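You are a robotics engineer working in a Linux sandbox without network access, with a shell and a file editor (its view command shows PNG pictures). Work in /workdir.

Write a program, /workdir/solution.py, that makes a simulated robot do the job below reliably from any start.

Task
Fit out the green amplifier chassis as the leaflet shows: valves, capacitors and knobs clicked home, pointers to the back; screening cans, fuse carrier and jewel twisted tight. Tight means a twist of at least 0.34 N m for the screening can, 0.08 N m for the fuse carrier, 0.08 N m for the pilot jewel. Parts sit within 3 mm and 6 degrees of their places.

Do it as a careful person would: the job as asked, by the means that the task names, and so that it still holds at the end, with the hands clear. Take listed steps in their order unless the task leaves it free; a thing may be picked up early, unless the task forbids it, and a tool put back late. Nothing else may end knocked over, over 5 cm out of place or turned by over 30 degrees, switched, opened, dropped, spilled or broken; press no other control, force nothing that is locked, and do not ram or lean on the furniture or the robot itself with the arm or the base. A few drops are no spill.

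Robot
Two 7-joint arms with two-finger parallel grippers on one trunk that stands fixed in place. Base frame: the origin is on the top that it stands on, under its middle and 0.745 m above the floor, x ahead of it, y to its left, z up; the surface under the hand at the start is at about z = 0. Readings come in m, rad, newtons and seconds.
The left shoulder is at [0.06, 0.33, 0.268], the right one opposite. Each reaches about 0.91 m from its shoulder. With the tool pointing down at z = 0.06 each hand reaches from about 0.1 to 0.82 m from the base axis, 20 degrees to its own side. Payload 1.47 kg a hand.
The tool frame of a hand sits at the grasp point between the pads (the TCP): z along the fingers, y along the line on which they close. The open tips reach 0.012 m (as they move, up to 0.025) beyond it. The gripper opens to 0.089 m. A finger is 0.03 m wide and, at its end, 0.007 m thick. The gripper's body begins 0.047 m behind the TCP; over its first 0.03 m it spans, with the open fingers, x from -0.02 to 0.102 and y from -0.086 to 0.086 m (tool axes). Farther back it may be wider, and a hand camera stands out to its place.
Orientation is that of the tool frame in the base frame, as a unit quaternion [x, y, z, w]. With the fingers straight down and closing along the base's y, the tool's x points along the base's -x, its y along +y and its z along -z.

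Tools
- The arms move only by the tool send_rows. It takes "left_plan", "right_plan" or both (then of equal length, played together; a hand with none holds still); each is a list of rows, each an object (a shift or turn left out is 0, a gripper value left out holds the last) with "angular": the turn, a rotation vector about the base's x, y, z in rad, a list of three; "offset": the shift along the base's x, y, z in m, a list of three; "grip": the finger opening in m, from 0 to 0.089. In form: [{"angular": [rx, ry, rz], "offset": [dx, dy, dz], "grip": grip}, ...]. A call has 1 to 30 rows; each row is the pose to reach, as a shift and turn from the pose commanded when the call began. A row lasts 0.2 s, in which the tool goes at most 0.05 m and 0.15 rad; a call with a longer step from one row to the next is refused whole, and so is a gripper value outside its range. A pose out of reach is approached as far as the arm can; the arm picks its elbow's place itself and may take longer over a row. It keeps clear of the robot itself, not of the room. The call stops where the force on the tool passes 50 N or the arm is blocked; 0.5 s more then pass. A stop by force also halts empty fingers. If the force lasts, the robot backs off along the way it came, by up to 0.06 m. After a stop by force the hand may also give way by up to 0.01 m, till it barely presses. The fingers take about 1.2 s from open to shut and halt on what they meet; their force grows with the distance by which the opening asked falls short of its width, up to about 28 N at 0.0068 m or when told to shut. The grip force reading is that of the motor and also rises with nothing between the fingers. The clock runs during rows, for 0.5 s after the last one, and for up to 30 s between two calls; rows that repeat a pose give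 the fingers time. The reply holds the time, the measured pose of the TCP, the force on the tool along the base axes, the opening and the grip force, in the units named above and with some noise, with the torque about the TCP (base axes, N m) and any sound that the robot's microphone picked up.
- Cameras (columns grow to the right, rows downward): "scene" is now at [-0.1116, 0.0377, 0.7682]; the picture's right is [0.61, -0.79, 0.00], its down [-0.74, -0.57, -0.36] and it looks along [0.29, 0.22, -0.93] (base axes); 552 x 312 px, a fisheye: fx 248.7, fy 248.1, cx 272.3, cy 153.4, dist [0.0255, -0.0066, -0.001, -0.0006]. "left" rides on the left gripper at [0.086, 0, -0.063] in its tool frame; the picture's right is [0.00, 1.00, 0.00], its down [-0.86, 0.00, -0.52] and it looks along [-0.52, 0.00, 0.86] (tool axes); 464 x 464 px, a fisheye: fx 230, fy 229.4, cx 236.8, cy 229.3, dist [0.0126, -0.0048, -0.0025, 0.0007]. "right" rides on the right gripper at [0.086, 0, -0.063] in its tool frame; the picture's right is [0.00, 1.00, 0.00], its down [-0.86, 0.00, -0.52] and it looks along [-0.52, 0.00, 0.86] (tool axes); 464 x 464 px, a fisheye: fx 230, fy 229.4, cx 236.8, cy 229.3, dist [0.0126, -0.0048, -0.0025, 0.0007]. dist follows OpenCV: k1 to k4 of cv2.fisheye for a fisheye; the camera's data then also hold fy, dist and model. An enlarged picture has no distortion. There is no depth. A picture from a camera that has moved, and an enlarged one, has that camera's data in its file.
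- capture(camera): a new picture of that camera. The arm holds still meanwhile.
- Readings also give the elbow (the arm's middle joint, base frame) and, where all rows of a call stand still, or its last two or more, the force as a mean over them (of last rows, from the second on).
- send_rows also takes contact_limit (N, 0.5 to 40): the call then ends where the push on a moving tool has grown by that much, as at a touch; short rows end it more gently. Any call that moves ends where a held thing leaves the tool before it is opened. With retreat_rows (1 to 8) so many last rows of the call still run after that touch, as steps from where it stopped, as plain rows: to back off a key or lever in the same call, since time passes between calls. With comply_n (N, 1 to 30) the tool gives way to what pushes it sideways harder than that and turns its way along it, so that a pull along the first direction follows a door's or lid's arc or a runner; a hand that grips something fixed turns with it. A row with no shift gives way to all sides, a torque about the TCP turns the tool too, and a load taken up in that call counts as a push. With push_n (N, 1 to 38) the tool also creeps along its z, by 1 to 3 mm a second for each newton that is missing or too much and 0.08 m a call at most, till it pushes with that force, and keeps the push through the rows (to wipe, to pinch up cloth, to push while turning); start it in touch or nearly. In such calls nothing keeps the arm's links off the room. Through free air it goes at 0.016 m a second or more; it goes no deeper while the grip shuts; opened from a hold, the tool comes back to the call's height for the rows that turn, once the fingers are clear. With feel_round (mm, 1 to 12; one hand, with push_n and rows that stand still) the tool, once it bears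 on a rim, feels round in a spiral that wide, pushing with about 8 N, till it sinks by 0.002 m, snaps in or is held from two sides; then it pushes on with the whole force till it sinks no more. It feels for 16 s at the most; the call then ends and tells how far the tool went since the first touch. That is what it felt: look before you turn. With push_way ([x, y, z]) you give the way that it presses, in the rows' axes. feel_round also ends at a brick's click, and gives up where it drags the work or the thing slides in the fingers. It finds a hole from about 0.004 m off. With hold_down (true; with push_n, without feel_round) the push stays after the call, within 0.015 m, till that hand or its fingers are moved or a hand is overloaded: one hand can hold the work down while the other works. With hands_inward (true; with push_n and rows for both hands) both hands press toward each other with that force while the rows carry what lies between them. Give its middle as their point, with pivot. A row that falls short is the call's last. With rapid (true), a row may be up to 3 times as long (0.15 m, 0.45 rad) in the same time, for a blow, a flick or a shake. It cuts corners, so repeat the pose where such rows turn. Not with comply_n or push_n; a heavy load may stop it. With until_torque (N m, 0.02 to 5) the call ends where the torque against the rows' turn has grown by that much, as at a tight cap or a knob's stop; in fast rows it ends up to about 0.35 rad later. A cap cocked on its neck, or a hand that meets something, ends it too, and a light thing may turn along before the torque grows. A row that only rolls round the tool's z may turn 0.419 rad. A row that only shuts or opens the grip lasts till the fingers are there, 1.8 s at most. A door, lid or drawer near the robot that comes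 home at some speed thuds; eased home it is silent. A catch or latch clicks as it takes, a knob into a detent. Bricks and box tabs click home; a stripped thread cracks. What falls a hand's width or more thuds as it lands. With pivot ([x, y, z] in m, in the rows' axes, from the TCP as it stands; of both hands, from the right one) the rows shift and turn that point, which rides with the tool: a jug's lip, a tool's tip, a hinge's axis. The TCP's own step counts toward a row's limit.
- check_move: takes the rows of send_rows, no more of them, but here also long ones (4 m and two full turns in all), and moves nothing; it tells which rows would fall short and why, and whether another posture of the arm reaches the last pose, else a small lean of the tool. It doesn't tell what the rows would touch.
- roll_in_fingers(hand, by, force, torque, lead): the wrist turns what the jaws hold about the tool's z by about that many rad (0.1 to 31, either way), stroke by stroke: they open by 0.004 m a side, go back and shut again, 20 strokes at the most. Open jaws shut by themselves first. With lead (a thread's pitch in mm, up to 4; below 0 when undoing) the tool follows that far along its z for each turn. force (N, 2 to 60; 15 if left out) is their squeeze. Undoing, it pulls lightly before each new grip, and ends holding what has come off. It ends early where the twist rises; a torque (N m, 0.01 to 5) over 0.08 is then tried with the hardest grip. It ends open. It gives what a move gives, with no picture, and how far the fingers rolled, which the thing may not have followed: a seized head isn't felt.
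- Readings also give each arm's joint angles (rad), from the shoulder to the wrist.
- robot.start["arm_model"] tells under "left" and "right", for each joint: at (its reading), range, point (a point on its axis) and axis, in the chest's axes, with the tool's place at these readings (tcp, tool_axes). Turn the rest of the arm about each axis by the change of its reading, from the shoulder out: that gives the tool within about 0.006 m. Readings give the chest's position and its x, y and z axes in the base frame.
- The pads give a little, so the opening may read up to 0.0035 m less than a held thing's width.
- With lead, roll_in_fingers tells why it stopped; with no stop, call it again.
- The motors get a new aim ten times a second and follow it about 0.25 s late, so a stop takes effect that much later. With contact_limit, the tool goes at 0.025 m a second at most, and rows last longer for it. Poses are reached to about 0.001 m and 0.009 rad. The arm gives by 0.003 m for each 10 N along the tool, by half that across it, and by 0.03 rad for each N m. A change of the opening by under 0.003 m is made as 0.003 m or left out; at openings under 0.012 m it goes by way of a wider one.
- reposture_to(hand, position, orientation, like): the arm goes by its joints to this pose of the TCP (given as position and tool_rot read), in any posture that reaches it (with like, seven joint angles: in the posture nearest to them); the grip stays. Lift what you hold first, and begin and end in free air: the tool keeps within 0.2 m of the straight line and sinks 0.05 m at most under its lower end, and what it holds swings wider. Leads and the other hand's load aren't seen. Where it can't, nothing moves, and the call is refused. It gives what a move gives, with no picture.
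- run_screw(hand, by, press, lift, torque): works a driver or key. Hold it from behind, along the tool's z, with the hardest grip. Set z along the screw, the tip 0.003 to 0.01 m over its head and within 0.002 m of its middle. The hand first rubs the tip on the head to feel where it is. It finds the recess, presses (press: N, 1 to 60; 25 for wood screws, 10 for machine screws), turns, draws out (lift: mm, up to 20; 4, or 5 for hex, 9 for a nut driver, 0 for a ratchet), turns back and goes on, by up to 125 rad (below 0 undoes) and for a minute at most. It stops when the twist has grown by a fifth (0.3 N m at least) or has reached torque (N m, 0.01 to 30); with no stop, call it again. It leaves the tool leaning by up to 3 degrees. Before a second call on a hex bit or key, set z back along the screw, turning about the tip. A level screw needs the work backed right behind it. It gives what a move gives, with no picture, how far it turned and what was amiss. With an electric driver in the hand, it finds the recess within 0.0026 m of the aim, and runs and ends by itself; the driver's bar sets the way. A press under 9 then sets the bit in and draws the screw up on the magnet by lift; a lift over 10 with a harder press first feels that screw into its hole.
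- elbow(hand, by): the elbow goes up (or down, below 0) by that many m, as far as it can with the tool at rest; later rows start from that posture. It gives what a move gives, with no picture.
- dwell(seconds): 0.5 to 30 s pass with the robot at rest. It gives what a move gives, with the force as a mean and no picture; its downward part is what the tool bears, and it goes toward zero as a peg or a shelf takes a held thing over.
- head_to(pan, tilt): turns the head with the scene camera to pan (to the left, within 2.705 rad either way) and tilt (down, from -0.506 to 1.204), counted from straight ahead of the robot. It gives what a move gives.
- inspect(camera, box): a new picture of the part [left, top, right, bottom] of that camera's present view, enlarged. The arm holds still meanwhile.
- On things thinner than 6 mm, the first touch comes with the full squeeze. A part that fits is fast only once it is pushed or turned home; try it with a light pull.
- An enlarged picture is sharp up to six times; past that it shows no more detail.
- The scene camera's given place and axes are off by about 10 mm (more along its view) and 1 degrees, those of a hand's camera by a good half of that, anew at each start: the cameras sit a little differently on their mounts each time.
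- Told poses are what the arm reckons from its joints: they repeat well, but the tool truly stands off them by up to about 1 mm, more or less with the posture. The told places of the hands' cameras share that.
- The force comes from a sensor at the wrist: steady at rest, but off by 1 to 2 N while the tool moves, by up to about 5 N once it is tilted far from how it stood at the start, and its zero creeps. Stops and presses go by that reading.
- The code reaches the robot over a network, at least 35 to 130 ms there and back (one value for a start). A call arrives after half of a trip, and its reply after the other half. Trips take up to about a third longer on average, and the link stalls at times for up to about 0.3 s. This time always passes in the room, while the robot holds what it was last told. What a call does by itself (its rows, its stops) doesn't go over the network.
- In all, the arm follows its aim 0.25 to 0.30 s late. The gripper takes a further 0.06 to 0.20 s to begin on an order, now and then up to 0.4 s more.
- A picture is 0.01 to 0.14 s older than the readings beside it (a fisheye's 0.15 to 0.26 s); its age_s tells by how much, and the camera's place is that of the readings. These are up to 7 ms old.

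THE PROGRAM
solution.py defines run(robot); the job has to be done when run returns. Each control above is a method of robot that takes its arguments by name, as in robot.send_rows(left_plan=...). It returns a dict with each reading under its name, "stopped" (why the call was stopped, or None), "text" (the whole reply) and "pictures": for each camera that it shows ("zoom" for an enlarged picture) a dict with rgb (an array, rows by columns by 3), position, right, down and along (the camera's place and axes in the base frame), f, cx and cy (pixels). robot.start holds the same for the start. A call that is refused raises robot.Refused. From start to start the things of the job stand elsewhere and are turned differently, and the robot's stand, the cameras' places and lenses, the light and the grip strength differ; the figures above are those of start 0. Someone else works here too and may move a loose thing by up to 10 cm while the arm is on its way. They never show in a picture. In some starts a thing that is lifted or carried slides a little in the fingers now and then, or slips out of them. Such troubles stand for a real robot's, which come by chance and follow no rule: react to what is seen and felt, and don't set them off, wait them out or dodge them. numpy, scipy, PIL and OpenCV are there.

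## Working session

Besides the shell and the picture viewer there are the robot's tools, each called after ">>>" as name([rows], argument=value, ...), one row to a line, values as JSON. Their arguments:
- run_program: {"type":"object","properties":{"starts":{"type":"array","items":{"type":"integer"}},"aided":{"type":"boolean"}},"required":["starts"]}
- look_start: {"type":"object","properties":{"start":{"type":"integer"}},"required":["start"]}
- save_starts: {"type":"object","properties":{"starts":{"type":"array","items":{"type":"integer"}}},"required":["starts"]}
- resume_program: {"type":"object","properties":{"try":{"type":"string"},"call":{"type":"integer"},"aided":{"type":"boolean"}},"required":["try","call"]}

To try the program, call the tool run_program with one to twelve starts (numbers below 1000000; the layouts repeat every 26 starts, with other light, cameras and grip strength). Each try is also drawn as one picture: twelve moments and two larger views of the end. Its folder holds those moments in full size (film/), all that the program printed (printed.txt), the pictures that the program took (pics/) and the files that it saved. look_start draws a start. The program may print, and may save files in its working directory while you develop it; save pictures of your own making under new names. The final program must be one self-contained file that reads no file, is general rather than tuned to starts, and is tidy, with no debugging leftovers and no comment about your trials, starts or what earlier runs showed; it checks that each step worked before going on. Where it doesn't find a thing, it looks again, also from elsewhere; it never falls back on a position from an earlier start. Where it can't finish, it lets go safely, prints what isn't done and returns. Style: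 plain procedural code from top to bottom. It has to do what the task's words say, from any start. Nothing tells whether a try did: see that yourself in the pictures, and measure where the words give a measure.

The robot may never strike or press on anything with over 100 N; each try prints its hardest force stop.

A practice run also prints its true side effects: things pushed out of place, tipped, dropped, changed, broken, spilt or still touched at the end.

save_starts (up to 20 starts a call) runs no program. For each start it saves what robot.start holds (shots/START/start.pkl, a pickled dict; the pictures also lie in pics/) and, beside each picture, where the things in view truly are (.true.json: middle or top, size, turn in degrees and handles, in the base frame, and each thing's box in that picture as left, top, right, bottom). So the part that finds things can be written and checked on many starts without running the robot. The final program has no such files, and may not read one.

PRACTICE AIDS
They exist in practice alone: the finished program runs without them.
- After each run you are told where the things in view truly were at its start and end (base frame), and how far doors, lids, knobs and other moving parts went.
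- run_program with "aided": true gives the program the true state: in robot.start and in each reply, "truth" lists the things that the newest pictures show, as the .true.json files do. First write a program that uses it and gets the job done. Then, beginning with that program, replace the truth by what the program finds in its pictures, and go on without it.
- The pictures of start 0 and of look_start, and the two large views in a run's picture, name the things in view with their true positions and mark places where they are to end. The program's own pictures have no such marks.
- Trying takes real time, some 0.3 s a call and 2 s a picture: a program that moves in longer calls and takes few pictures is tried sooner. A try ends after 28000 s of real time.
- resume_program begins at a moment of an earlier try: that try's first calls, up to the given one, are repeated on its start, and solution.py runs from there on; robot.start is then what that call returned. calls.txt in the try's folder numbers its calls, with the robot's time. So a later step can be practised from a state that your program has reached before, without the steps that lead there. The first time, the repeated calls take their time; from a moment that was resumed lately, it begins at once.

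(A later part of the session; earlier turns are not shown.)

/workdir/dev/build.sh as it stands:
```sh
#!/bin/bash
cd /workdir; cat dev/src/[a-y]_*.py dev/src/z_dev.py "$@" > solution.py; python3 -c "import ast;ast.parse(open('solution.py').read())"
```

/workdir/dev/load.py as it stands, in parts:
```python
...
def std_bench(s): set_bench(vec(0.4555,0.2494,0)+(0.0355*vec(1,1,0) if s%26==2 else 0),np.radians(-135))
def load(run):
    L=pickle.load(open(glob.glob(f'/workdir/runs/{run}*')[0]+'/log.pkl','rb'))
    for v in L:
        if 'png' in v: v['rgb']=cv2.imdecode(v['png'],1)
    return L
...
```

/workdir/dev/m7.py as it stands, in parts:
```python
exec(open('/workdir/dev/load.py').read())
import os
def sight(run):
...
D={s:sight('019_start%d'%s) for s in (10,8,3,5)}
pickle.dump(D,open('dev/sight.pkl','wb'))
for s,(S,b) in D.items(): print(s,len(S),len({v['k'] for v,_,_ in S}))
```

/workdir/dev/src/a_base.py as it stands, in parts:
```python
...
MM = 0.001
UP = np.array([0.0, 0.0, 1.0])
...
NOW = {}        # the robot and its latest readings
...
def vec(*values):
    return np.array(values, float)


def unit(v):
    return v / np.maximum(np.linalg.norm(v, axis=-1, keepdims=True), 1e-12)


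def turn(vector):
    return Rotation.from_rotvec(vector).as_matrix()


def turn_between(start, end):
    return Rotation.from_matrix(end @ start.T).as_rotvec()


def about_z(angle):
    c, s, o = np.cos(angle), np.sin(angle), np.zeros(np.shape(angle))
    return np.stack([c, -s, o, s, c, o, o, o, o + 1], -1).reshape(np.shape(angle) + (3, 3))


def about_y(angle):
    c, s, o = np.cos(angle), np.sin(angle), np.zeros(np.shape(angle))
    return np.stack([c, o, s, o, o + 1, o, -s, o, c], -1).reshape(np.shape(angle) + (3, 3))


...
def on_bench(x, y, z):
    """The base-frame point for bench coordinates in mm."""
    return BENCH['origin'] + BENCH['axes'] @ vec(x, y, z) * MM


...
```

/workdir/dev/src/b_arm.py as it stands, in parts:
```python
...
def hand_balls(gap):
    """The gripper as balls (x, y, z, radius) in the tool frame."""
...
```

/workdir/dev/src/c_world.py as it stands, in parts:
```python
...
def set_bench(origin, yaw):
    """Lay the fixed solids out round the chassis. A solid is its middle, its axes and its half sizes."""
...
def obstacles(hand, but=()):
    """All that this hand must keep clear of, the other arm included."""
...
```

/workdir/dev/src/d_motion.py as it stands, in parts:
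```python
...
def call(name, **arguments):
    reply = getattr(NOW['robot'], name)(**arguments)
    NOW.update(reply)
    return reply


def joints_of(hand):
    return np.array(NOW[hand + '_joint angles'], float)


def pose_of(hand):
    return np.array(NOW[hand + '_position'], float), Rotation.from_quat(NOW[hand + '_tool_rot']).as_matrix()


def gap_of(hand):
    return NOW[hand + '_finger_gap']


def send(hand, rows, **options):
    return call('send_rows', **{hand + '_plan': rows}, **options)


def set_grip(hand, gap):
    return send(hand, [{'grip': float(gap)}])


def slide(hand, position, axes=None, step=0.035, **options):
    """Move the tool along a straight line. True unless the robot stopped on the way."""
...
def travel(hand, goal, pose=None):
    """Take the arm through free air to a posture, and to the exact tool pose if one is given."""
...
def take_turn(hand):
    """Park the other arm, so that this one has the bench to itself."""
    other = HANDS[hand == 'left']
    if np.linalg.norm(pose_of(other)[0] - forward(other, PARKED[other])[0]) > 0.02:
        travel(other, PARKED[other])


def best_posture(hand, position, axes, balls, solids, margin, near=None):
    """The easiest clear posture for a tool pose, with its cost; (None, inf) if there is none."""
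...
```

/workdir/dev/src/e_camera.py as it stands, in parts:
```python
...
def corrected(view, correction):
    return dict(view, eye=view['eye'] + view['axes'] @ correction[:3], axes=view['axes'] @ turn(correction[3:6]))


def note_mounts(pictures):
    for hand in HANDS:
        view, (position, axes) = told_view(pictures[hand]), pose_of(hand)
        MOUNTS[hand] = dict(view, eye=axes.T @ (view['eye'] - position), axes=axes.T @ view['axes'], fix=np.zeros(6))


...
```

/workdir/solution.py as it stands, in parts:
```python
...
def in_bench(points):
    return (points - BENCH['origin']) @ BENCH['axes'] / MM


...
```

```bash
cd /workdir; cat > dev/m8.py <<'EOF'
exec(open('/workdir/dev/load.py').read())
D=pickle.load(open('dev/sight.pkl','rb'))
def fit(S,b,mode,use=None):
    o,yaw=b
    def res(x,S):
        E=[]
        R=about_z(yaw+x[9])
        if 'tilt' in mode: R=turn([x[10],x[11],0])@R
        for v,d,p in S:
            w=corrected(v,x)
            if 'f' in mode:
                ang=np.arccos(d[2]); d=unit(d*(1+x[12],1+x[12],1))
            P=o+x[6:9]+R@vec(p[0],p[1],p[3])*MM
            E.append(np.cross((P-w['eye'])@w['axes'],d)/0.0003)
        return np.array(E)
    U=[s for s in S if use is None or use(s)]
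    f=least_squares(lambda x:np.r_[res(x,U).ravel(),x[:6]/np.repeat([0.006,0.012],3),x[8]/0.003,x[10:12]/0.01,x[12]/0.01],np.zeros(13),loss='soft_l1',x_scale=0.01)
    x=f.x; r=res(x,S)*0.3
    return x,r,U
for s,(S,b) in D.items():
    for mode,use in (('',None),('tilt',None),('tilt f',None),('low',lambda s:s[0]['eye'][2]<0.24),('high',lambda s:s[0]['eye'][2]>0.24)):
        x,r,U=fit(S,b,mode,use)
        R=about_z(b[1]+x[9]); R=turn([x[10],x[11],0])@R
        print(s,'%7s'%mode,len(U),'mount',(x[:3]*1e3).round(1),np.degrees(x[3:6]).round(2),'org',((b[0]+x[6:9]+R@vec(0,0,.076))*1e3).round(1),'yaw %.2f'%np.degrees(b[1]+x[9]),'tilt',np.degrees(x[10:12]).round(2),'f %.3f'%x[12],'rms %.2f'%np.sqrt((r**2).sum(1).mean()))
EOF
python3 dev/m8.py
```

```text
10         81 mount [ 1.3  1.3 -1.6] [ 0.29 -0.47  0.6 ] org [456.9 250.6  76.6] yaw -134.93 tilt [0. 0.] f 0.000 rms 0.35
10    tilt 81 mount [ 1.3  1.3 -1.6] [ 0.3  -0.47  0.6 ] org [456.8 250.6  76.6] yaw -134.93 tilt [ 0.06 -0.06] f 0.000 rms 0.35
10  tilt f 81 mount [ 1.3  1.3 -1.6] [ 0.3  -0.47  0.6 ] org [456.8 250.6  76.6] yaw -134.93 tilt [ 0.06 -0.06] f -0.000 rms 0.35
10     low 57 mount [ 1.3  1.4 -1.6] [ 0.34 -0.47  0.6 ] org [456.9 250.4  76.6] yaw -134.94 tilt [0. 0.] f 0.000 rms 0.39
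10    high 24 mount [ 1.6  1.3 -0.5] [ 0.43 -0.66  0.78] org [456.8 251.   75.6] yaw -135.13 tilt [0. 0.] f 0.000 rms 0.64
8         79 mount [-0.7 -1.1 -1.9] [-0.16  0.13 -0.1 ] org [457.8 250.2  76.5] yaw -135.00 tilt [0. 0.] f 0.000 rms 0.19
8    tilt 79 mount [-0.7 -1.1 -1.9] [-0.16  0.14 -0.1 ] org [457.7 250.2  76.6] yaw -134.99 tilt [ 0.04 -0.03] f 0.000 rms 0.19
8  tilt f 79 mount [-0.7 -1.1 -1.8] [-0.18  0.13 -0.1 ] org [457.7 250.2  76.6] yaw -135.00 tilt [ 0.04 -0.03] f 0.001 rms 0.19
8     low 55 mount [-0.7 -1.4 -1.6] [-0.21  0.15 -0.09] org [457.7 250.2  76.2] yaw -134.99 tilt [0. 0.] f 0.000 rms 0.22
8    high 24 mount [-1. -1. -2.] [-0.16  0.16 -0.01] org [457.9 250.2  76.6] yaw -135.04 tilt [0. 0.] f 0.000 rms 0.30
3         79 mount [3.6 3.3 3.9] [ 0.09  0.09 -0.23] org [457.1 249.3  76.1] yaw -135.17 tilt [0. 0.] f 0.000 rms 0.36
3    tilt 79 mount [3.6 3.3 3.9] [ 0.1   0.09 -0.24] org [457.1 249.2  76.1] yaw -135.16 tilt [ 0.06 -0.06] f 0.000 rms 0.35
3  tilt f 79 mount [3.6 3.3 3.9] [ 0.09  0.09 -0.24] org [457.1 249.2  76.1] yaw -135.16 tilt [ 0.06 -0.06] f 0.000 rms 0.36
3     low 55 mount [3.7 3.2 3.8] [ 0.07  0.07 -0.27] org [457.1 249.1  76.1] yaw -135.17 tilt [0. 0.] f 0.000 rms 0.40
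3    high 24 mount [3.6 2.9 5. ] [ 0.17 -0.13  0.14] org [457.1 249.6  75.2] yaw -135.53 tilt [0. 0.] f 0.000 rms 0.72
5         78 mount [ 4.9 -3.5 -4.4] [-0.31 -0.09  0.71] org [454.7 248.7  76.1] yaw -134.98 tilt [0. 0.] f 0.000 rms 0.17
5    tilt 78 mount [ 4.9 -3.5 -4.4] [-0.31 -0.09  0.71] org [454.7 248.6  76.1] yaw -134.98 tilt [ 0.04 -0.04] f 0.000 rms 0.17
5  tilt f 78 mount [ 4.9 -3.6 -4.3] [-0.32 -0.09  0.71] org [454.7 248.6  76.1] yaw -134.98 tilt [ 0.04 -0.04] f 0.001 rms 0.17
5     low 54 mount [ 4.8 -3.8 -4.3] [-0.39 -0.06  0.71] org [454.7 248.6  75.8] yaw -134.99 tilt [0. 0.] f 0.000 rms 0.20
5    high 24 mount [ 4.4 -3.4 -4. ] [-0.23  0.    0.73] org [454.7 248.7  76. ] yaw -134.94 tilt [0. 0.] f 0.000 rms 0.30
```

```bash
cd /workdir; python3 - <<'EOF'
import json,glob
for s in (0,10,8,3,5,2,24):
    T={}
    for f in glob.glob(f'shots/{s}/pics/*.true.json'):
        for t in json.load(open(f))['things']:
            if t.get('tilt')==0 and ('valve' in t['name'] or 'chassis' in t['name']) or 'chass' in t['name'] or 'block' in t['name']: T[tuple(t['centre'])]=t['name'][:7]
    print(s,sorted(T.items()))
EOF
ls runs/013_start10 runs/015_start8; cat runs/013_start10/printed.txt | head -60; cat dev/e9.py | head -60
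```

```text
0 [((0.561, 0.46, 0.049), 'small g'), ((0.61, 0.411, 0.049), 'small g'), ((0.66, 0.361, 0.049), 'small g')]
10 [((0.561, 0.46, 0.049), 'small g'), ((0.61, 0.411, 0.049), 'small g'), ((0.658, 0.459, 0.06), 'black-f'), ((0.66, 0.361, 0.049), 'small g')]
8 [((0.561, 0.46, 0.049), 'small g'), ((0.61, 0.411, 0.049), 'small g'), ((0.66, 0.361, 0.049), 'small g')]
3 [((0.561, 0.46, 0.049), 'small g'), ((0.61, 0.411, 0.049), 'small g'), ((0.658, 0.459, 0.06), 'black-f'), ((0.66, 0.361, 0.049), 'small g')]
5 [((0.561, 0.46, 0.049), 'small g'), ((0.61, 0.411, 0.049), 'small g'), ((0.66, 0.361, 0.049), 'small g')]
2 [((0.596, 0.496, 0.049), 'small g'), ((0.646, 0.446, 0.049), 'small g'), ((0.694, 0.494, 0.06), 'black-f'), ((0.695, 0.397, 0.049), 'small g')]
24 [((0.561, 0.46, 0.049), 'small g'), ((0.61, 0.411, 0.049), 'small g'), ((0.66, 0.361, 0.049), 'small g')]
runs/013_start10:
calls.txt
film
film.png
pics
printed.txt
solution.py

runs/015_start8:
calls.txt
film
film.png
log.pkl
pics
printed.txt
solution.py
[-1.639, 0.169, 1.593, 2.461, -0.267, 0.696, 2.522]
0.25 yaw -59.3 z 97.2 [4.4, 0.9, 2.6] [-0.05, 0.08, 0.0] 0.022 
0.50 yaw -73.4 z 97.1 [4.3, 1.2, 2.7] [0.01, -0.04, 0.0] 0.0216 
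0.75 yaw -87.6 z 97.0 [5.9, 1.1, 1.4] [-0.1, 0.05, 0.0] 0.0216 
1.00 yaw -101.8 z 97.0 [2.9, 1.2, 5.5] [-0.06, -0.03, 0.06] 0.0216 
1.05 yaw -104.5 z 97.0 [2.7, 1.2, 5.5] [-0.23, -0.01, 0.16] 0.0216 
1.10 yaw -107.4 z 97.0 [2.7, 1.5, 5.2] [-0.22, -0.04, 0.14] 0.0216 
1.15 yaw -110.4 z 97.0 [1.9, 1.6, 6.0] [-0.34, -0.18, 0.15] 0.0216 
1.20 yaw -112.8 z 96.9 [2.4, 1.4, 5.9] [-0.4, -0.21, 0.17] 0.0216 
1.25 yaw -115.7 z 96.9 [4.6, 1.0, 2.5] [-0.35, -0.01, 0.18] 0.0216 
1.30 yaw -118.5 z 96.9 [5.1, 1.0, 2.2] [-0.39, 0.11, 0.24] 0.0212 
1.35 yaw -121.5 z 96.9 [4.0, 1.2, 4.8] [-0.44, 0.19, 0.27] 0.0212 
1.40 yaw -124.2 z 96.9 [4.2, 1.4, 4.6] [-0.46, 0.18, 0.27] 0.0212 
1.45 yaw -127.3 z 96.9 [5.3, 0.2, 6.2] [-0.35, 0.2, 0.24] 0.0212 
1.50 yaw -129.4 z 96.9 [3.6, 1.6, 5.5] [-0.68, 0.13, 0.58] 0.0212 
1.55 yaw -132.0 z 96.9 [3.7, 0.9, 5.4] [-0.87, 0.2, 0.77] 0.0212 
1.60 yaw -134.5 z 96.9 [4.6, 1.1, 4.8] [-1.1, 0.3, 0.92] 0.0216 
1.65 yaw -138.6 z 96.9 [5.2, 0.4, 3.7] [-0.43, -0.07, 0.17] 0.0212 
1.70 yaw -141.5 z 96.9 [6.6, -0.2, 3.7] [-0.3, 0.21, 0.23] 0.0212 
1.75 yaw -144.8 z 96.9 [6.0, -0.6, 3.7] [-0.08, -0.03, 0.02] 0.0212 heard: pop
1.80 yaw -147.5 z 96.9 [6.1, -0.5, 3.7] [-0.09, 0.02, 0.01] 0.0212 
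1.85 yaw -150.6 z 96.9 [5.0, 0.0, 4.0] [-0.12, -0.04, 0.0] 0.0212 
1.90 yaw -153.5 z 96.9 [5.8, -0.4, 3.6] [-0.05, -0.08, 0.0] 0.0212 
1.95 yaw -156.3 z 96.7 [6.8, 0.4, 3.8] [-0.13, -0.11, -0.03] 0.0212 
2.00 yaw -159.4 z 96.7 [5.9, 0.0, 4.0] [-0.07, -0.11, -0.01] 0.0212 
2.05 yaw -161.9 z 96.7 [6.1, -0.1, 3.5] [-0.17, -0.01, 0.0] 0.0212 
2.10 yaw -164.7 z 96.7 [6.0, -0.1, 3.8] [-0.14, -0.03, 0.01] 0.0212 
2.15 yaw -167.7 z 96.7 [5.9, 0.0, 4.2] [-0.14, -0.01, 0.01] 0.0212 
2.20 yaw -170.7 z 96.7 [6.2, -0.2, 3.8] [-0.04, -0.12, 0.01] 0.0212 
2.25 yaw -173.5 z 96.7 [6.1, 0.2, 3.6] [-0.03, -0.14, 0.0] 0.0212 
2.30 yaw -176.3 z 96.6 [6.1, 0.6, 3.5] [-0.02, -0.12, 0.01] 0.0212 
2.35 yaw -179.3 z 96.6 [5.6, 0.5, 3.7] [-0.04, -0.16, 0.01] 0.0212 
2.40 yaw 178.1 z 96.6 [6.2, -0.2, 3.7] [0.06, -0.12, 0.02] 0.0212 
2.45 yaw 175.2 z 96.6 [6.8, 0.4, 3.5] [-0.02, -0.08, 0.01] 0.0212 
2.50 yaw 172.1 z 96.6 [5.6, 0.6, 3.8] [-0.13, -0.07, -0.03] 0.0212 
2.55 yaw 169.3 z 96.6 [6.1, 0.7, 4.0] [-0.22, -0.02, 0.0] 0.0212 
2.60 yaw 166.4 z 96.6 [6.1, -0.7, 2.1] [-0.2, 0.0, 0.0] 0.0212 
2.65 yaw 163.6 z 96.6 [5.9, -0.5, 4.0] [-0.21, 0.07, 0.0] 0.0212 
2.70 yaw 160.8 z 96.6 [5.2, -0.7, 4.3] [-0.22, 0.05, -0.02] 0.0212 
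2.75 yaw 157.9 z 96.6 [6.1, -1.2, 1.7] [-0.15, 0.0, 0.0] 0.0212 
2.80 yaw 154.7 z 96.6 [5.0, -1.4, 4.2] [-0.12, 0.01, 0.0] 0.0212 
2.85 yaw 152.2 z 96.6 [5.2, -1.1, 3.8] [-0.2, 0.03, 0.0] 0.0212 
2.90 yaw 149.4 z 96.6 [5.4, -1.2, 4.0] [-0.17, 0.05, 0.01] 0.0212 
2.95 yaw 146.2 z 96.5 [5.3, -1.2, 4.3] [-0.14, 0.09, 0.02] 0.0212 
3.00 yaw 143.6 z 96.5 [5.0, -1.5, 4.3] [-0.13, 0.08, 0.01] 0.0212 
3.05 yaw 140.6 z 96.5 [5.7, -1.5, 4.3] [-0.18, 0.09, 0.02] 0.0212 
3.10 yaw 137.9 z 96.5 [6.0, -1.7, 4.2] [-0.12, 0.09, 0.02] 0.0212 
3.15 yaw 135.1 z 96.5 [5.6, -1.4, 4.2] [-0.14, 0.06, 0.0] 0.0212 
3.20 yaw 131.9 z 96.5 [5.5, -1.5, 4.1] [-0.16, 0.08, 0.01] 0.0212 
3.25 yaw 129.3 z 96.5 [5.4, -1.6, 4.2] [-0.16, 0.06, 0.01] 0.0212 
3.30 yaw 126.5 z 96.5 [5.8, -1.4, 3.8] [-0.19, 0.06, 0.01] 0.0212 
3.35 yaw 123.5 z 96.4 [5.8, -1.4, 4.2] [-0.15, 0.03, 0.0] 0.0212 
3.40 yaw 120.7 z 96.4 [7.2, -1.6, 1.8] [-0.17, 0.06, 0.0] 0.0212 
3.45 yaw 117.7 z 96.4 [5.6, -1.0, 4.4] [-0.15, 0.03, 0.0] 0.0212 
3.50 yaw 114.7 z 96.4 [6.9, -1.6, 1.6] [-0.19, 0.04, 0.01] 0.0212 
3.55 yaw 112.0 z 96.4 [6.5, -1.6, 4.1] [-0.14, 0.1, 0.01] 0.0212 
3.60 yaw 109.4 z 96.4 [5.9, -1.2, 3.9] [-0.16, 0.03, 0.02] 0.0212 
3.65 yaw 106.5 z 96.4 [6.4, -1.0, 3.7] [-0.13, 0.12, 0.02] 0.0212 
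3.70 yaw 103.4 z 96.6 [5.5, -0.8, 4.1] [-0.14, 0.02, 0.02] 0.0212 
3.75 yaw 100.9 z 96.6 [5.8, -1.2, 4.2] [-0.11, 0.03, 0.01] 0.0212 
def run(robot):
    init(robot); h='left'
    for k in range(3):
        r=roll(h,by=6.0,lead=1.0,torque=0.1,force=15)
        print(yawof(h))
        zoom(h,CH(-73,-62,80),0.025,'in')
    print([t for t in S['truth'] if 'jewel' in t['name']])
```

```bash
cd /workdir; cat runs/015_start8/printed.txt | cut -c1-220 | head -70; cat runs/016_start8/printed.txt | cut -c1-220 | head -50; grep -n "def CH" -A4 dev/*.py | head -20; grep -n "^ORG\|^O=" dev/*.py
```

```text
[ 0.3284 -0.0663  0.033 ]
grip     t=12.5 [313.7 132.7  41.8] F [0.2, 0.5, 0.4] T [-0.07, 0.02, 0.0] gap 0.0179 gf 27.8 
grip     t=18.3 [313.1 133.6  41.9] F [-0.2, 0.2, 0.2] T [-0.04, -0.03, 0.0] gap 0.0179 gf 27.4 
over     t=29.5 [-73.4 -61.4 115.2] F [-0.2, 2.4, 2.7] T [0.1, 0.01, 0.01] gap 0.0175 gf 27.4 
push3    t=31.8 [-73.6 -62.9 111.8] F [-0.8, 2.2, 1.4] T [0.03, 0.03, 0.01] gap 0.0175 gf 27.8 
push6    t=33.9 [-73.6 -63.1 111.7] F [-0.1, -1.1, 5.8] T [-0.01, 0.02, 0.01] gap 0.0175 gf 28.2 
roll     t=54.0 [-74.1 -61.9 110.5] F [-0.4, 0.3, 0.3] T [-0.05, -0.06, 0.0] gap 0.026 gf 0.1 fingers rolled: 7.994 | strokes: 3
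36.834550587252394
roll     t=91.8 [-73.5 -61.6 108.3] F [-0.5, 0.1, 0.2] T [-0.03, -0.08, 0.0] gap 0.0264 gf 0.0 fingers rolled: 7.994 | strokes: 4
118.24937366536136
roll     t=116.7 [-73.4 -61.9 107.5] F [-0.4, 0.0, 0.0] T [-0.01, -0.06, 0.0] gap 0.0268 gf 0.0 fingers rolled: 2.478 | strokes: 4 | stopped: the twist at the wrist rose to the torque asked for
-161.471656136234
0.03 yaw -162.8 z 107.3 [-0.4, 0.0, 0.2] [-0.02, -0.05, 0.12] 0.0185 
0.06 yaw -164.8 z 107.3 [-0.2, 0.0, 0.2] [-0.02, -0.03, 0.12] 0.0185 
0.09 yaw -166.1 z 107.3 [-0.5, -0.1, 0.4] [-0.01, -0.07, 0.12] 0.0185 
0.12 yaw -168.1 z 107.3 [-0.4, 0.0, 0.2] [-0.02, -0.07, 0.13] 0.0185 
0.15 yaw -169.8 z 107.3 [-0.6, 0.1, 0.2] [-0.05, -0.09, 0.14] 0.0185 
0.18 yaw -171.4 z 107.3 [-0.7, 0.1, 0.1] [-0.04, -0.11, 0.14] 0.0185 
0.21 yaw -172.8 z 107.3 [-0.6, 0.3, 0.3] [-0.1, -0.09, 0.21] 0.0185 
0.24 yaw -174.7 z 107.5 [-0.5, 0.2, 0.0] [-0.08, -0.08, 0.2] 0.0185 
0.27 yaw -176.4 z 107.6 [-0.5, 0.1, 0.7] [-0.04, -0.06, 0.17] 0.0179 
0.30 yaw -178.2 z 107.8 [-0.6, 0.3, 0.5] [-0.08, -0.07, 0.16] 0.0179 
0.33 yaw -179.9 z 107.9 [-0.6, 0.4, 0.5] [-0.09, -0.07, 0.14] 0.0179 
0.36 yaw 178.3 z 108.0 [-0.5, 0.3, 0.5] [-0.08, -0.06, 0.13] 0.0179 
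0.39 yaw 176.6 z 108.1 [-1.3, -0.1, 2.8] [-0.01, -0.01, 0.14] 0.0175 
0.42 yaw 175.0 z 108.2 [-1.7, 0.2, 3.0] [-0.08, -0.08, 0.17] 0.0175 
0.45 yaw 173.2 z 108.3 [-1.8, -0.1, 2.6] [-0.06, -0.09, 0.19] 0.0175 
0.48 yaw 171.6 z 108.4 [-1.5, 0.0, 2.7] [-0.07, -0.06, 0.21] 0.0175 
0.51 yaw 170.0 z 108.5 [-1.4, 0.2, 2.7] [-0.12, -0.04, 0.24] 0.0175 
0.54 yaw 168.3 z 108.2 [-1.6, -0.2, 2.6] [-0.07, -0.05, 0.24] 0.0175 
0.57 yaw 166.6 z 108.3 [-1.8, -0.2, 2.8] [-0.08, -0.08, 0.24] 0.0175 
0.60 yaw 164.7 z 108.4 [-2.0, -0.1, 2.6] [-0.08, -0.12, 0.23] 0.0175 
grip     t=153.6 [-223.    -5.2   80.2] F [-0.7, 0.4, 0.2] T [-0.06, -0.11, 0.01] gap 0.0208 gf 27.8 
over     t=159.3 [ 85.2  -7.8 138.5] F [-0.8, 0.6, 0.1] T [-0.09, -0.11, 0.01] gap 0.0208 gf 27.8 
push4    t=161.5 [ 84.3  -7.9 135.5] F [-1.1, 1.8, 4.7] T [-0.05, -0.09, 0.01] gap 0.0208 gf 28.2 
push12   t=163.7 [ 84.6  -7.8 133.6] F [0.0, 0.1, 9.1] T [-0.11, -0.18, 0.02] gap 0.0208 gf 27.9 
push22   t=165.9 [ 84.4  -8.3 128.9] F [0.8, 0.4, 18.9] T [-0.21, -0.24, 0.0] gap 0.0208 gf 27.6 heard: snap
   truth small glass valve [84.8 -7.8 98. ] yaw -135.0 tilt 0 [0.07, 0.126]
grip     t=173.8 [221.4  -5.1  80.6] F [-0.7, 0.3, -0.1] T [-0.06, -0.1, 0.01] gap 0.0293 gf 27.9 
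grip     t=179.3 [220.2  -4.7  81.4] F [-0.4, 0.3, 0.1] T [-0.08, -0.09, 0.0] gap 0.0293 gf 27.9 
   truth screening can [222.  -5. 166.] yaw -135.0 tilt 0 [0.131, 0.201]
over     t=189.6 [ 85.2  -8.3 197.7] F [-0.8, 0.5, -0.1] T [-0.08, -0.12, 0.01] gap 0.0293 gf 28.4 
   truth screening can [ 83.4  -7.8 163. ] yaw 45.0 tilt 1 [0.128, 0.198]
push3    t=191.8 [ 85.4  -8.1 187.9] F [-0.8, 0.3, 0.0] T [-0.06, -0.11, 0.01] gap 0.0293 gf 28.0 
push3    t=194.0 [ 85.1  -8.4 178.4] F [-0.9, 0.9, 0.1] T [-0.14, -0.14, 0.01] gap 0.0293 gf 27.8 
push6    t=196.2 [ 85.1  -8.1 159.3] F [-0.9, 0.4, 0.0] T [-0.06, -0.14, 0.01] gap 0.0293 gf 28.0 
push10   t=198.4 [ 85.9  -7.8 136.5] F [-7.0, 1.3, 14.5] T [0.04, 0.08, -0.01] gap 0.0293 gf 27.7 
   truth screening can [ 84.8  -7.8 102. ] yaw 45.0 tilt 0 [0.067, 0.136]
0.10 yaw 39.2 z 136.4 [-2.1, -2.2, 2.6] [-0.03, -0.12, 0.02] 0.0293 
0.20 yaw 33.2 z 136.2 [-2.7, -1.2, 4.6] [-0.03, -0.04, 0.02] 0.0293 
0.30 yaw 27.5 z 136.0 [-5.2, -1.0, 5.6] [-0.16, -0.05, 0.03] 0.0293 
0.40 yaw 21.7 z 135.7 [-4.0, 0.4, 4.0] [-0.09, 0.0, 0.0] 0.0293 
0.50 yaw 16.0 z 135.5 [-5.2, 0.9, 4.3] [-0.13, -0.16, 0.03] 0.0293 
0.60 yaw 10.6 z 135.4 [-2.5, 0.6, 3.2] [-0.06, -0.09, 0.03] 0.0293 
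0.70 yaw 4.6 z 135.2 [-2.5, 1.6, 3.3] [-0.13, -0.12, 0.03] 0.0293 
0.80 yaw -1.3 z 135.0 [-2.6, 0.7, 3.2] [-0.1, -0.11, 0.03] 0.0293 
0.90 yaw -6.7 z 134.8 [-3.4, 1.7, 5.5] [-0.12, -0.07, 0.03] 0.0293 
1.00 yaw -12.6 z 134.6 [-3.4, 1.7, 5.5] [-0.05, -0.08, 0.03] 0.0293 
1.10 yaw -18.2 z 134.4 [-3.4, 3.0, 4.1] [-0.08, -0.14, 0.03] 0.0293 
1.20 yaw -23.9 z 134.2 [-4.7, 4.1, 6.7] [-0.03, -0.1, 0.08] 0.0293 
1.30 yaw -29.3 z 134.1 [-3.1, 3.1, 3.6] [-0.12, -0.13, 0.09] 0.0293 
1.40 yaw -35.2 z 133.9 [-3.9, 3.0, 4.3] [-0.07, -0.15, 0.13] 0.0293 
   truth screening can [84.8 -7.8 99. ] yaw -34.0 tilt 0 [0.065, 0.134]
0.03 yaw -36.8 z 133.8 [-2.9, 2.9, 4.8] [-0.06, -0.1, 0.14] 0.0293 
0.06 yaw -38.5 z 133.7 [-3.2, 3.4, 4.7] [-0.1, -0.12, 0.15] 0.0293 
0.09 yaw -40.3 z 133.6 [-2.9, 3.1, 4.6] [0.04, -0.14, 0.15] 0.0293 
0.12 yaw -41.9 z 133.6 [-3.0, 3.6, 4.4] [-0.05, -0.07, 0.17] 0.0293 
0.15 yaw -43.8 z 133.6 [-3.0, 3.5, 4.1] [-0.05, -0.13, 0.17] 0.0293 
0.18 yaw -45.6 z 133.5 [-2.4, 3.2, 4.3] [-0.06, -0.11, 0.15] 0.0293 
0.21 yaw -47.2 z 133.4 [-3.0, 4.2, 4.7] [-0.03, -0.11, 0.17] 0.0293 
start    t=198.4 [ 86.   -7.8 136.4] F [-7.0, 1.3, 14.5] T [0.04, 0.08, -0.01] gap 0.0293 gf 27.5 
44.517360292817926
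turn     t=202.0 [ 84.7  -9.3 133.9] F [-0.7, 0.3, 0.9] T [-0.08, -0.14, -0.14] gap 0.0293 gf 27.6 stopped in row 15 (left hand): the torque grew by the amount asked; the commanded pose is now the measured one
-35.02210499838714
   truth screening can [84.8 -7.8 99. ] yaw -34.0 tilt 0 [0.065, 0.134]
roll     t=222.4 [ 85.5  -8.8 133.7] F [-0.9, 0.4, 0.4] T [-0.06, -0.13, 0.01] gap 0.0436 gf 0.0 fingers rolled: 0.017 | strokes: 2 | stopped: the twist at the wrist rose to the torque asked for
0.25 5.158315605431599
   truth screening can [84.8 -7.8 99. ] yaw -41.0 tilt 0 [0.064, 0.133]
roll     t=235.7 [ 85.1  -8.7 133.6] F [-0.9, 0.5, 0.0] T [-0.08, -0.15, 0.01] gap 0.0428 gf 0.1 fingers rolled: 0.017 | strokes: 2 | stopped: the twist at the wrist rose to the torque asked for
0.36 -5.043836046646295
   truth screening can [84.8 -7.8 99. ] yaw -43.0 tilt 0 [0.064, 0.133]
roll     t=252.6 [ 84.8  -8.3 133.8] F [-0.8, 0.6, 0.4] T [-0.09, -0.12, 0.01] gap 0.0436 gf 0.0 fingers rolled: 0.681 | strokes: 2 | stopped: the twist at the wrist rose to the torque asked for
0.45 -1.1458785410545587
   truth screening can [84.8 -7.8 99. ] yaw -44.0 tilt 0 [0.064, 0.133]
roll     t=268.2 [ 84.5  -8.1 133.8] F [-0.9, 0.6, -0.1] T [-0.1, -0.14, 0.01] gap 0.0428 gf 0.0 fingers rolled: 0.995 | strokes: 2
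0.6 3.0932174977063305
   truth screening can [84.8 -7.8 99. ] yaw -45.0 tilt 0 [0.064, 0.133]
roll     t=283.9 [ 84.8  -8.3 133.9] F [-1.1, 0.5, 0.4] T [-0.07, -0.17, 0.01] gap 0.0428 gf 0.1 fingers rolled: 0.995 | strokes: 2
0.8 6.881103556700373
   truth screening can [84.8 -7.8 99. ] yaw -45.0 tilt 0 [0.064, 0.133]
roll     t=298.6 [ 84.5  -7.9 133.7] F [-1.1, 1.0, 0.7] T [-0.15, -0.17, 0.01] gap 0.0432 gf 0.3 fingers rolled: 0.995 | strokes: 2
1.2 11.364428485407831
   truth screening can [84.8 -7.8 99. ] yaw -45.0 tilt 0 [0.064, 0.133]
dev/x0.py:2:def CH(x,y,z): return O+Rc@A(x,y,z)/1000
dev/x0.py-3-def extra(r):
dev/x0.py-4-    base=('clock','left_','right_','chest','head','left j','right j')
dev/x0.py-5-    return ' | '.join(l for l in r['text'].split('\n') if not l.startswith(base))
dev/x0.py-6-def sh(h,tag,r=None):
dev/x0.py:28:O=O+Rc@A(-0.0011,0.0002,0)
```

```bash
cd /workdir; cat dev/x0.py | head -40; grep -n "O=" runs/015_start8/solution.py runs/016_start8/solution.py | head; python3 - <<'EOF'
exec(open('/workdir/dev/load.py').read())
std_bench(0)
for p in ((0.561,0.46,0.049),(0.61,0.411,0.049),(0.66,0.361,0.049),(0.658,0.459,0.06)): print(in_bench(vec(*p)))
L=load('015_start8')
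for v in L[-1:]:
    print([ (t['name'],t['centre']) for t in v['truth']] if v.get('truth') else v.keys())
EOF
```

```text
Rc=rz(np.radians(-135)); O=A(0.4546,0.2488,0)
def CH(x,y,z): return O+Rc@A(x,y,z)/1000
def extra(r):
    base=('clock','left_','right_','chest','head','left j','right j')
    return ' | '.join(l for l in r['text'].split('\n') if not l.startswith(base))
def sh(h,tag,r=None):
    p,R=pose(h)
    print('%-8s t=%.1f'%(tag,S['clock']),(Rc.T@(p-O)*1000).round(1),'F',S[h+'_ft_force'],'T',S[h+'_torque'],'gap',S[h+'_finger_gap'],'gf',S[h+'_grasp_force'],extra(r) if r else '')
def rows(h,rr,**k): return note(S['robot'].send_rows(**{h+'_plan':rr},**k))
def go(h,p,R,g=None):
    """move along my own joint path"""
    q0=np.array(S[h+'_joint angles']); q1=best_ik(h,p,R); p0,R0=pose(h)
    P,RR,_,_=fk(h,q0+np.linspace(0,1,200)[:,None]*(q1-q0)); P[:,2]=np.maximum(P[:,2],min(p0[2],p[2]))
    pts=[]; lp,lR=p0,R0
    for i in range(1,200):
        if np.linalg.norm(P[i]-lp)>0.04 or Rot.from_matrix(RR[i]@lR.T).magnitude()>0.115 or i==199: pts.append((P[i],RR[i])); lp,lR=P[i],RR[i]
    while pts:
        p0,R0=pose(h); ch,pts=pts[:22],pts[22:]
        r=rows(h,[dict(offset=(a-p0).tolist(),angular=Rot.from_matrix(b@R0.T).as_rotvec().tolist(),**({} if g is None else dict(grip=g))) for a,b in ch])
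        if r['stopped']: print('GO STOP',r['stopped']); return
def truth(name,near):
    tt=[t for t in S['truth'] if name in t['name']]
    return min(tt,key=lambda t:np.linalg.norm(A(*t['centre'])[:2]-np.asarray(near)[:2]))
def tell(name,near):
    t=truth(name,near); print('   truth',t['name'],(Rc.T@(A(*t['centre'])-O)*1000).round(1),'yaw',t['yaw'],'tilt',t['tilt'],t['foot_top_z'])
def up(h,dz,**k): return move(h,pose(h)[0]+A(0,0,dz),**k)
def push(h,n,nrows=8,**k): return rows(h,[dict()]*nrows,push_n=n,**k)
O=O+Rc@A(-0.0011,0.0002,0)
def rayp(pic,u,v):
    return np.c_[pic['right'],pic['down'],pic['along']]@A((u-pic['cx'])/pic['f'],(v-pic['cy'])/pic['f'],1)
def redpos(pic,z):
    a=pic['rgb'].astype(float); m=(a[:,:,0]>2.2*a[:,:,1])&(a[:,:,0]>60); v,u=np.nonzero(m); d=rayp(pic,u.mean(),v.mean())
    return pic['position']+d*(z-pic['position'][2])/d[2]
def centre_pick(h,P,ztcp,yaws,g):
    for k,y in enumerate(yaws):
        R=down(y)
        if k==0: go(h,A(P[0],P[1],0.2),R,g); move(h,A(P[0],P[1],ztcp),R)
        else: grip(h,g); move(h,A(P[0],P[1],ztcp),R)
        r=grip(h,0); sh(h,'grip',r)
    up(h,0.2-ztcp)
runs/015_start8/solution.py:75:QLO=A(-3.054,-2.024,-3.054,-0.052,-3.054,-1.658,-3.054); QHI=A(3.054,2.059,3.054,3.159,3.054,3.106,3.054)
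runs/015_start8/solution.py:119:Rc=rz(np.radians(-135)); O=A(0.4546,0.2488,0)
runs/015_start8/solution.py:146:O=O+Rc@A(-0.0011,0.0002,0)
runs/016_start8/solution.py:75:QLO=A(-3.054,-2.024,-3.054,-0.052,-3.054,-1.658,-3.054); QHI=A(3.054,2.059,3.054,3.159,3.054,3.106,3.054)
runs/016_start8/solution.py:119:Rc=rz(np.radians(-135)); O=A(0.4546,0.2488,0)
runs/016_start8/solution.py:146:O=O+Rc@A(-0.0011,0.0002,0)
[-223.516  -74.317   49.   ]
[-223.516   -5.02    49.   ]
[-223.516   65.69    49.   ]
[-291.399   -5.02    60.   ]
[('brown-footed valve', [0.741, 0.455, 0.028]), ('black-footed valve', [0.5, 0.552, 0.022]), ('black-footed valve', [0.372, 0.481, 0.016]), ('small glass valve', [0.66, 0.361, 0.049]), ('screening can', [0.424, -0.008, 0.015]), ('small glass valve', [0.39, 0.195, 0.098]), ('screening can', [0.39, 0.195, 0.099]), ('small glass valve', [0.561, 0.46, 0.049]), ('screening can', [0.153, 0.233, 0.015]), ('tall can capacitor', [0.676, 0.516, 0.03]), ('tall can capacitor', [0.872, 0.594, 0.018]), ('pointer knob', [0.327, 0.049, 0.023]), ('pointer knob', [0.322, -0.004, 0.023]), ('pointer knob', [0.181, 0.026, 0.023]), ('pointer knob', [0.124, 0.177, 0.011]), ('fuse carrier', [0.106, 0.09, 0.024])]
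```

```bash
cd /workdir; cat > dev/e15.py <<'EOF'
def part_solids(part): return []
def holding(hand): return True
VERB=False
def run(robot):
    NOW.update(robot.start,robot=robot); note_mounts(robot.start['pictures'])
    set_bench(vec(0.4555,0.2494,0),np.radians(-135))
    hand='left'; take_turn(hand)
    for x,y,top in ((85,-8,76),(-129,-62,82)):
      for yaw in (0,np.pi/2,np.pi,-np.pi/2):
        axes=about_z(yaw)@about_y(np.pi)
        p=on_bench(x,y,top+24-9)
        q,_=best_posture(hand,p+0.05*UP,axes,hand_balls(0.04),obstacles(hand),0.005,joints_of(hand))
        if q is None or not travel(hand,q,(p+0.05*UP,axes)): print('skip',x,yaw); continue
        set_grip(hand,0.034); slide(hand,p,axes,contact_limit=6); call('dwell',seconds=0.5); F0=vec(*NOW['left_ft_force'])
        p0=pose_of(hand)[0]; set_grip(hand,0); call('dwell',seconds=0.5); F1=vec(*NOW['left_ft_force'])-F0; p1=pose_of(hand)[0]
        send(hand,[{}]*8,comply_n=1);  call('dwell',seconds=0.5); F2=vec(*NOW['left_ft_force'])-F0; p2=pose_of(hand)[0]
        ya=axes[:,1]; n='xy'[int(abs(ya[1])>0.5)]; k=int(abs(ya[1])>0.5)
        print(x,'yaw %4.0f'%np.degrees(yaw),n,'pos %.2f %.2f %.2f'%tuple(1e3*(pp-p)[k] for pp in (p0,p1,p2)),'F %.1f %.1f'%(F1[k],F2[k]),'gap',gap_of(hand),joints_of(hand).round(1))
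        set_grip(hand,0.034); slide(hand,p+0.05*UP)
EOF
dev/build.sh dev/e15.py
```

```text
(no output)
```

>>> run_program(starts=[8,5])

```text
start 8: the program ran to its end; ended at 132 s after 85 calls; force stops 0; side effects: none; picture: runs/020_start8/film.png
truly, at the start (base frame, m): brown-footed valve middle [0.741, 0.455, 0.028], turned 50.0 degrees; black-footed valve middle [0.5, 0.552, 0.022], turned 84.0 degrees; black-footed valve middle [0.372, 0.481, 0.016], turned -17.0 degrees; small glass valve middle [0.66, 0.361, 0.049], turned -135.0 degrees; screening can middle [0.424, -0.008, 0.015], turned -27.0 degrees; small glass valve middle [0.61, 0.411, 0.049], turned -135.0 degrees; screening can middle [0.296, 0.097, 0.047], turned -135.0 degrees; small glass valve middle [0.561, 0.46, 0.049], turned -135.0 degrees; screening can middle [0.153, 0.233, 0.015], turned 139.0 degrees; tall can capacitor middle [0.676, 0.516, 0.03], turned -129.0 degrees; tall can capacitor middle [0.872, 0.594, 0.018], turned 67.0 degrees; pointer knob middle [0.327, 0.049, 0.023], turned 40.0 degrees; pointer knob middle [0.322, -0.004, 0.023], turned -131.0 degrees; pointer knob middle [0.181, 0.026, 0.023], turned -39.0 degrees; pointer knob middle [0.124, 0.177, 0.011], turned 108.0 degrees; fuse carrier middle [0.105, 0.09, 0.024], turned 73.0 degrees
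truly, at the end (base frame, m): brown-footed valve middle [0.741, 0.455, 0.028], turned 50.0 degrees; black-footed valve middle [0.5, 0.552, 0.022], turned 84.0 degrees; black-footed valve middle [0.372, 0.481, 0.016], turned -17.0 degrees; small glass valve middle [0.66, 0.361, 0.049], turned -135.0 degrees; screening can middle [0.424, -0.008, 0.015], turned -27.0 degrees; small glass valve middle [0.61, 0.411, 0.049], turned -135.0 degrees; screening can middle [0.296, 0.097, 0.047], turned -135.0 degrees; small glass valve middle [0.561, 0.46, 0.049], turned -135.0 degrees; screening can middle [0.153, 0.233, 0.015], turned 139.0 degrees; tall can capacitor middle [0.676, 0.516, 0.03], turned -129.0 degrees; tall can capacitor middle [0.872, 0.594, 0.018], turned 67.0 degrees; pointer knob middle [0.327, 0.049, 0.023], turned 40.0 degrees; pointer knob middle [0.322, -0.004, 0.023], turned -131.0 degrees; pointer knob middle [0.181, 0.026, 0.023], turned -39.0 degrees; pointer knob middle [0.124, 0.177, 0.011], turned 108.0 degrees; fuse carrier middle [0.105, 0.09, 0.024], turned 73.0 degrees
85 yaw    0 y pos -0.05 0.25 0.55 F 0.0 -0.3 gap 0.022 [ 0.7 -0.1 -0.3  2.6 -0.1  0.6 -2.7]
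85 yaw   90 x pos -0.24 0.66 0.66 F 2.0 0.2 gap 0.022 [ 0.2 -0.1  0.2  2.6  0.1  0.6 -1.2]
85 yaw  180 y pos 0.35 0.45 0.75 F 1.0 0.4 gap 0.022 [ 0.2 -0.1  0.2  2.6  0.1  0.6  0.3]
85 yaw  -90 x pos -0.34 0.56 0.56 F 2.9 -0.4 gap 0.022 [ 0.1 -0.1  0.3  2.6  0.1  0.6  1.9]
-129 yaw    0 y pos 0.44 0.54 0.44 F 0.6 -0.5 gap 0.0189 [ 1.1  0.4 -1.3  2.3  0.5  0.8  2.6]
  swing left dq 0.93 dt 1.8 err 0.31 [ 0.4  0.  -0.5] 
-129 yaw   90 x pos -0.28 0.32 0.42 F 4.3 -0.5 gap 0.0189 [ 0.3  0.1 -0.4  2.3  0.1  0.7 -1.8]
  swing left dq 1.54 dt 2.5 err 0.14 [ 0.3  0.  -0.4] 
-129 yaw  180 y pos -0.06 0.14 0.24 F 1.5 0.3 gap 0.0189 [ 0.7  0.2 -0.8  2.3  0.2  0.7 -0.3]
  swing left dq 1.60 dt 2.6 err 0.34 [ 0.  -0.4 -0.4] 
-129 yaw  -90 x pos -0.18 0.42 0.52 F 3.3 1.1 gap 0.0189 [ 0.5  0.1 -0.6  2.3  0.1  0.7  1.4]

start 5: the program ran to its end; ended at 134 s after 85 calls; force stops 0; side effects: none; picture: runs/020_start5/film.png
truly, at the start (base frame, m): brown-footed valve middle [0.739, 0.463, 0.028], turned 44.0 degrees; black-footed valve middle [0.393, 0.393, 0.028], turned 14.0 degrees; black-footed valve middle [0.442, 0.453, 0.027], turned 107.0 degrees; small glass valve middle [0.66, 0.361, 0.049], turned -135.0 degrees; screening can middle [0.545, 0.117, 0.014], turned 87.0 degrees; small glass valve middle [0.61, 0.411, 0.049], turned -135.0 degrees; screening can middle [0.339, 0.082, 0.027], turned -16.0 degrees; small glass valve middle [0.561, 0.46, 0.049], turned -135.0 degrees; screening can middle [0.256, 0.212, 0.027], turned -68.0 degrees; tall can capacitor middle [0.84, 0.456, 0.018], turned -71.0 degrees; tall can capacitor middle [0.719, 0.542, 0.029], turned 69.0 degrees; pointer knob middle [0.236, 0.045, 0.023], turned -143.0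 degrees; pointer knob middle [0.196, -0.043, 0.023], turned -81.0 degrees; pointer knob middle [0.142, -0.019, 0.011], turned -130.0 degrees; pointer knob middle [0.066, 0.116, 0.009], turned 100.0 degrees; fuse carrier middle [0.242, 0.311, 0.012], turned -134.0 degrees
truly, at the end (base frame, m): brown-footed valve middle [0.739, 0.463, 0.028], turned 44.0 degrees; black-footed valve middle [0.392, 0.393, 0.028], turned 14.0 degrees; black-footed valve middle [0.442, 0.453, 0.027], turned 107.0 degrees; small glass valve middle [0.66, 0.361, 0.049], turned -135.0 degrees; screening can middle [0.545, 0.117, 0.014], turned 87.0 degrees; small glass valve middle [0.61, 0.411, 0.049], turned -135.0 degrees; screening can middle [0.339, 0.082, 0.027], turned -16.0 degrees; small glass valve middle [0.561, 0.46, 0.049], turned -135.0 degrees; screening can middle [0.256, 0.212, 0.027], turned -68.0 degrees; tall can capacitor middle [0.84, 0.456, 0.018], turned -71.0 degrees; tall can capacitor middle [0.719, 0.542, 0.029], turned 69.0 degrees; pointer knob middle [0.236, 0.045, 0.023], turned -143.0 degrees; pointer knob middle [0.195, -0.043, 0.023], turned -80.0 degrees; pointer knob middle [0.142, -0.019, 0.011], turned -130.0 degrees; pointer knob middle [0.066, 0.116, 0.009], turned 100.0 degrees; fuse carrier middle [0.242, 0.311, 0.012], turned -134.0 degrees
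85 yaw    0 y pos 0.45 0.25 0.05 F -1.1 -0.1 gap 0.022 [ 0.7 -0.1 -0.3  2.6 -0.1  0.6 -2.7]
85 yaw   90 x pos -0.44 0.36 0.36 F 2.4 0.0 gap 0.022 [ 0.2 -0.1  0.2  2.6  0.1  0.6 -1.2]
85 yaw  180 y pos 0.35 0.35 0.15 F 0.0 -0.4 gap 0.022 [ 0.2 -0.1  0.2  2.6  0.   0.7  0.4]
85 yaw  -90 x pos -0.64 0.46 0.56 F 2.8 -0.4 gap 0.022 [ 0.1 -0.1  0.3  2.6  0.1  0.6  1.9]
-129 yaw    0 y pos 0.44 0.34 0.44 F -0.9 -0.3 gap 0.0188 [ 1.1  0.4 -1.3  2.3  0.5  0.8  2.6]
  swing left dq 0.93 dt 1.9 err 0.34 [ 0.   0.1 -0.5] 
-129 yaw   90 x pos -0.68 0.42 0.42 F 2.8 -0.5 gap 0.0188 [ 0.3  0.1 -0.5  2.3  0.1  0.7 -1.8]
  swing left dq 1.54 dt 2.5 err 0.13 [-0.5  0.2 -0. ] 
-129 yaw  180 y pos -0.16 0.14 -0.06 F 1.0 0.4 gap 0.0188 [ 0.7  0.2 -0.8  2.3  0.2  0.7 -0.3]
  swing left dq 1.57 dt 2.6 err 0.29 [ 0.  -0.2 -0. ] 
-129 yaw  -90 x pos 0.02 0.42 0.32 F 2.1 0.4 gap 0.0188 [ 0.4  0.1 -0.5  2.3  0.1  0.7  1.4]
```

```bash
cd /workdir; python3 - <<'EOF'
exec(open('/workdir/dev/load.py').read())
L=load('019_start8')
for v in L[:8]:
    (p,R),q,g=v['left']
    print((R.T@(v['eye']-p)*1e3).round(1),(R.T@v['axes']).round(3).T.ravel(),v['f'],v['cx'],v['cy'],v.get('age_s'))
D=pickle.load(open('dev/sight.pkl','rb'))
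print([k for k in L[0].keys()])
EOF
```

```text
[ 85.6   1.2 -62.5] [ 0.001  1.    -0.001 -0.856 -0.    -0.517 -0.517  0.001  0.856] 514.2 10.1 621.4 0.215
[ 85.6   1.2 -62.5] [ 0.001  1.    -0.001 -0.856 -0.    -0.517 -0.517  0.001  0.856] 495.0 414.9 627.5 0.208
[ 85.6   1.5 -62.5] [-0.     1.    -0.    -0.856 -0.001 -0.518 -0.518  0.     0.856] 255.6 232.5 381.0 0.223
[ 85.6   1.5 -62.5] [-0.     1.    -0.    -0.856 -0.001 -0.518 -0.518  0.     0.856] 200.3 429.2 429.2 0.216
[ 85.5   1.6 -62.2] [-0.001  1.    -0.    -0.855 -0.001 -0.519 -0.519 -0.     0.855] 194.6 46.4 417.2 0.218
[ 85.5   1.6 -62.2] [-0.001  1.    -0.    -0.855 -0.001 -0.519 -0.519 -0.     0.855] 257.0 236.4 382.3 0.211
[ 87.5   0.9 -62.4] [-0.     1.    -0.001 -0.856 -0.001 -0.517 -0.517  0.001  0.856] 160.2 120.3 343.3 0.226
[ 87.4   0.6 -62.2] [-0.     1.    -0.001 -0.856 -0.001 -0.517 -0.517  0.001  0.856] 164.4 111.3 352.3 0.215
['position', 'right', 'down', 'along', 'f', 'cx', 'cy', 'age_s', 'eye', 'axes', 'hand', 'tag', 'png', 'truth', 'clock', 'left', 'bench', 'rgb']
```

```bash
cd /workdir; python3 - <<'EOF'
exec(open('/workdir/dev/load.py').read())
for s in (10,8,3,5):
    L=load('019_start%d'%s)
    A=[];b=[];W=[]
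    for v in L:
        (p,R),q,g=v['left']; A.append(np.c_[R,np.eye(3)]); b.append(v['eye']-p)
        W.append(R.T@v['axes'])
    A=np.vstack(A); b=np.concatenate(b); x=np.linalg.lstsq(A,b,rcond=None)[0]
    M=Rotation.from_matrix(W).mean().as_matrix(); dev=np.array([np.degrees(turn_between(M,w)) for w in W])
    print(s,(x*1e3).round(2),'res',(1e3*(A@x-b)).std().round(3),'rot dev',dev.std(0).round(3),M.T.round(4).ravel())
print(L[3]['position'],L[3]['right'],L[3]['left'][0][0],Rotation.from_matrix(L[3]['left'][0][1]).as_quat())
S=pickle.load(open('shots/5/start.pkl','rb'))
print(S['left_tool_rot'],S['left_position'],S['pictures']['left']['position'],S['right_position'],S['pictures']['right']['position'])
EOF
```

```text
10 [ 86.21  -0.   -62.72   1.27  -0.12  -0.14] res 0.146 rot dev [0.109 0.099 0.024] [-0.     1.    -0.    -0.856 -0.    -0.517 -0.517 -0.     0.856]
8 [ 86.21  -0.01 -62.93   1.44   0.55  -0.51] res 0.148 rot dev [0.055 0.073 0.029] [ 0.     1.    -0.    -0.856 -0.    -0.517 -0.517  0.     0.856]
3 [ 86.18   0.04 -63.63   1.3    0.02  -1.01] res 0.175 rot dev [0.052 0.057 0.042] [-0.001  1.    -0.    -0.856 -0.001 -0.517 -0.517 -0.     0.856]
5 [ 86.11   0.04 -63.46  -1.35  -0.99  -1.02] res 0.166 rot dev [0.072 0.042 0.049] [ 0.     1.    -0.    -0.856  0.    -0.517 -0.517  0.     0.856]
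[0.472 0.319 0.216] ((array([ 0.269, -0.277,  0.423]), array([[-0.546,  0.837,  0.003],
       [ 0.837,  0.546,  0.001],
       [-0.001,  0.003, -1.   ]])), array([ 0.253, -0.801, -0.002,  2.121, -0.002,  1.819, -1.897]), 0.0888) [0.537 0.262 0.154] [ 0.359  0.933  0.    -0.001]
[0.0, 1.0, 0.0, 0.0] [0.3651, 0.4599, 0.3138] [0.278 0.459 0.376] [0.4629, 0.0054, 0.3288] [0.378 0.004 0.393]
```

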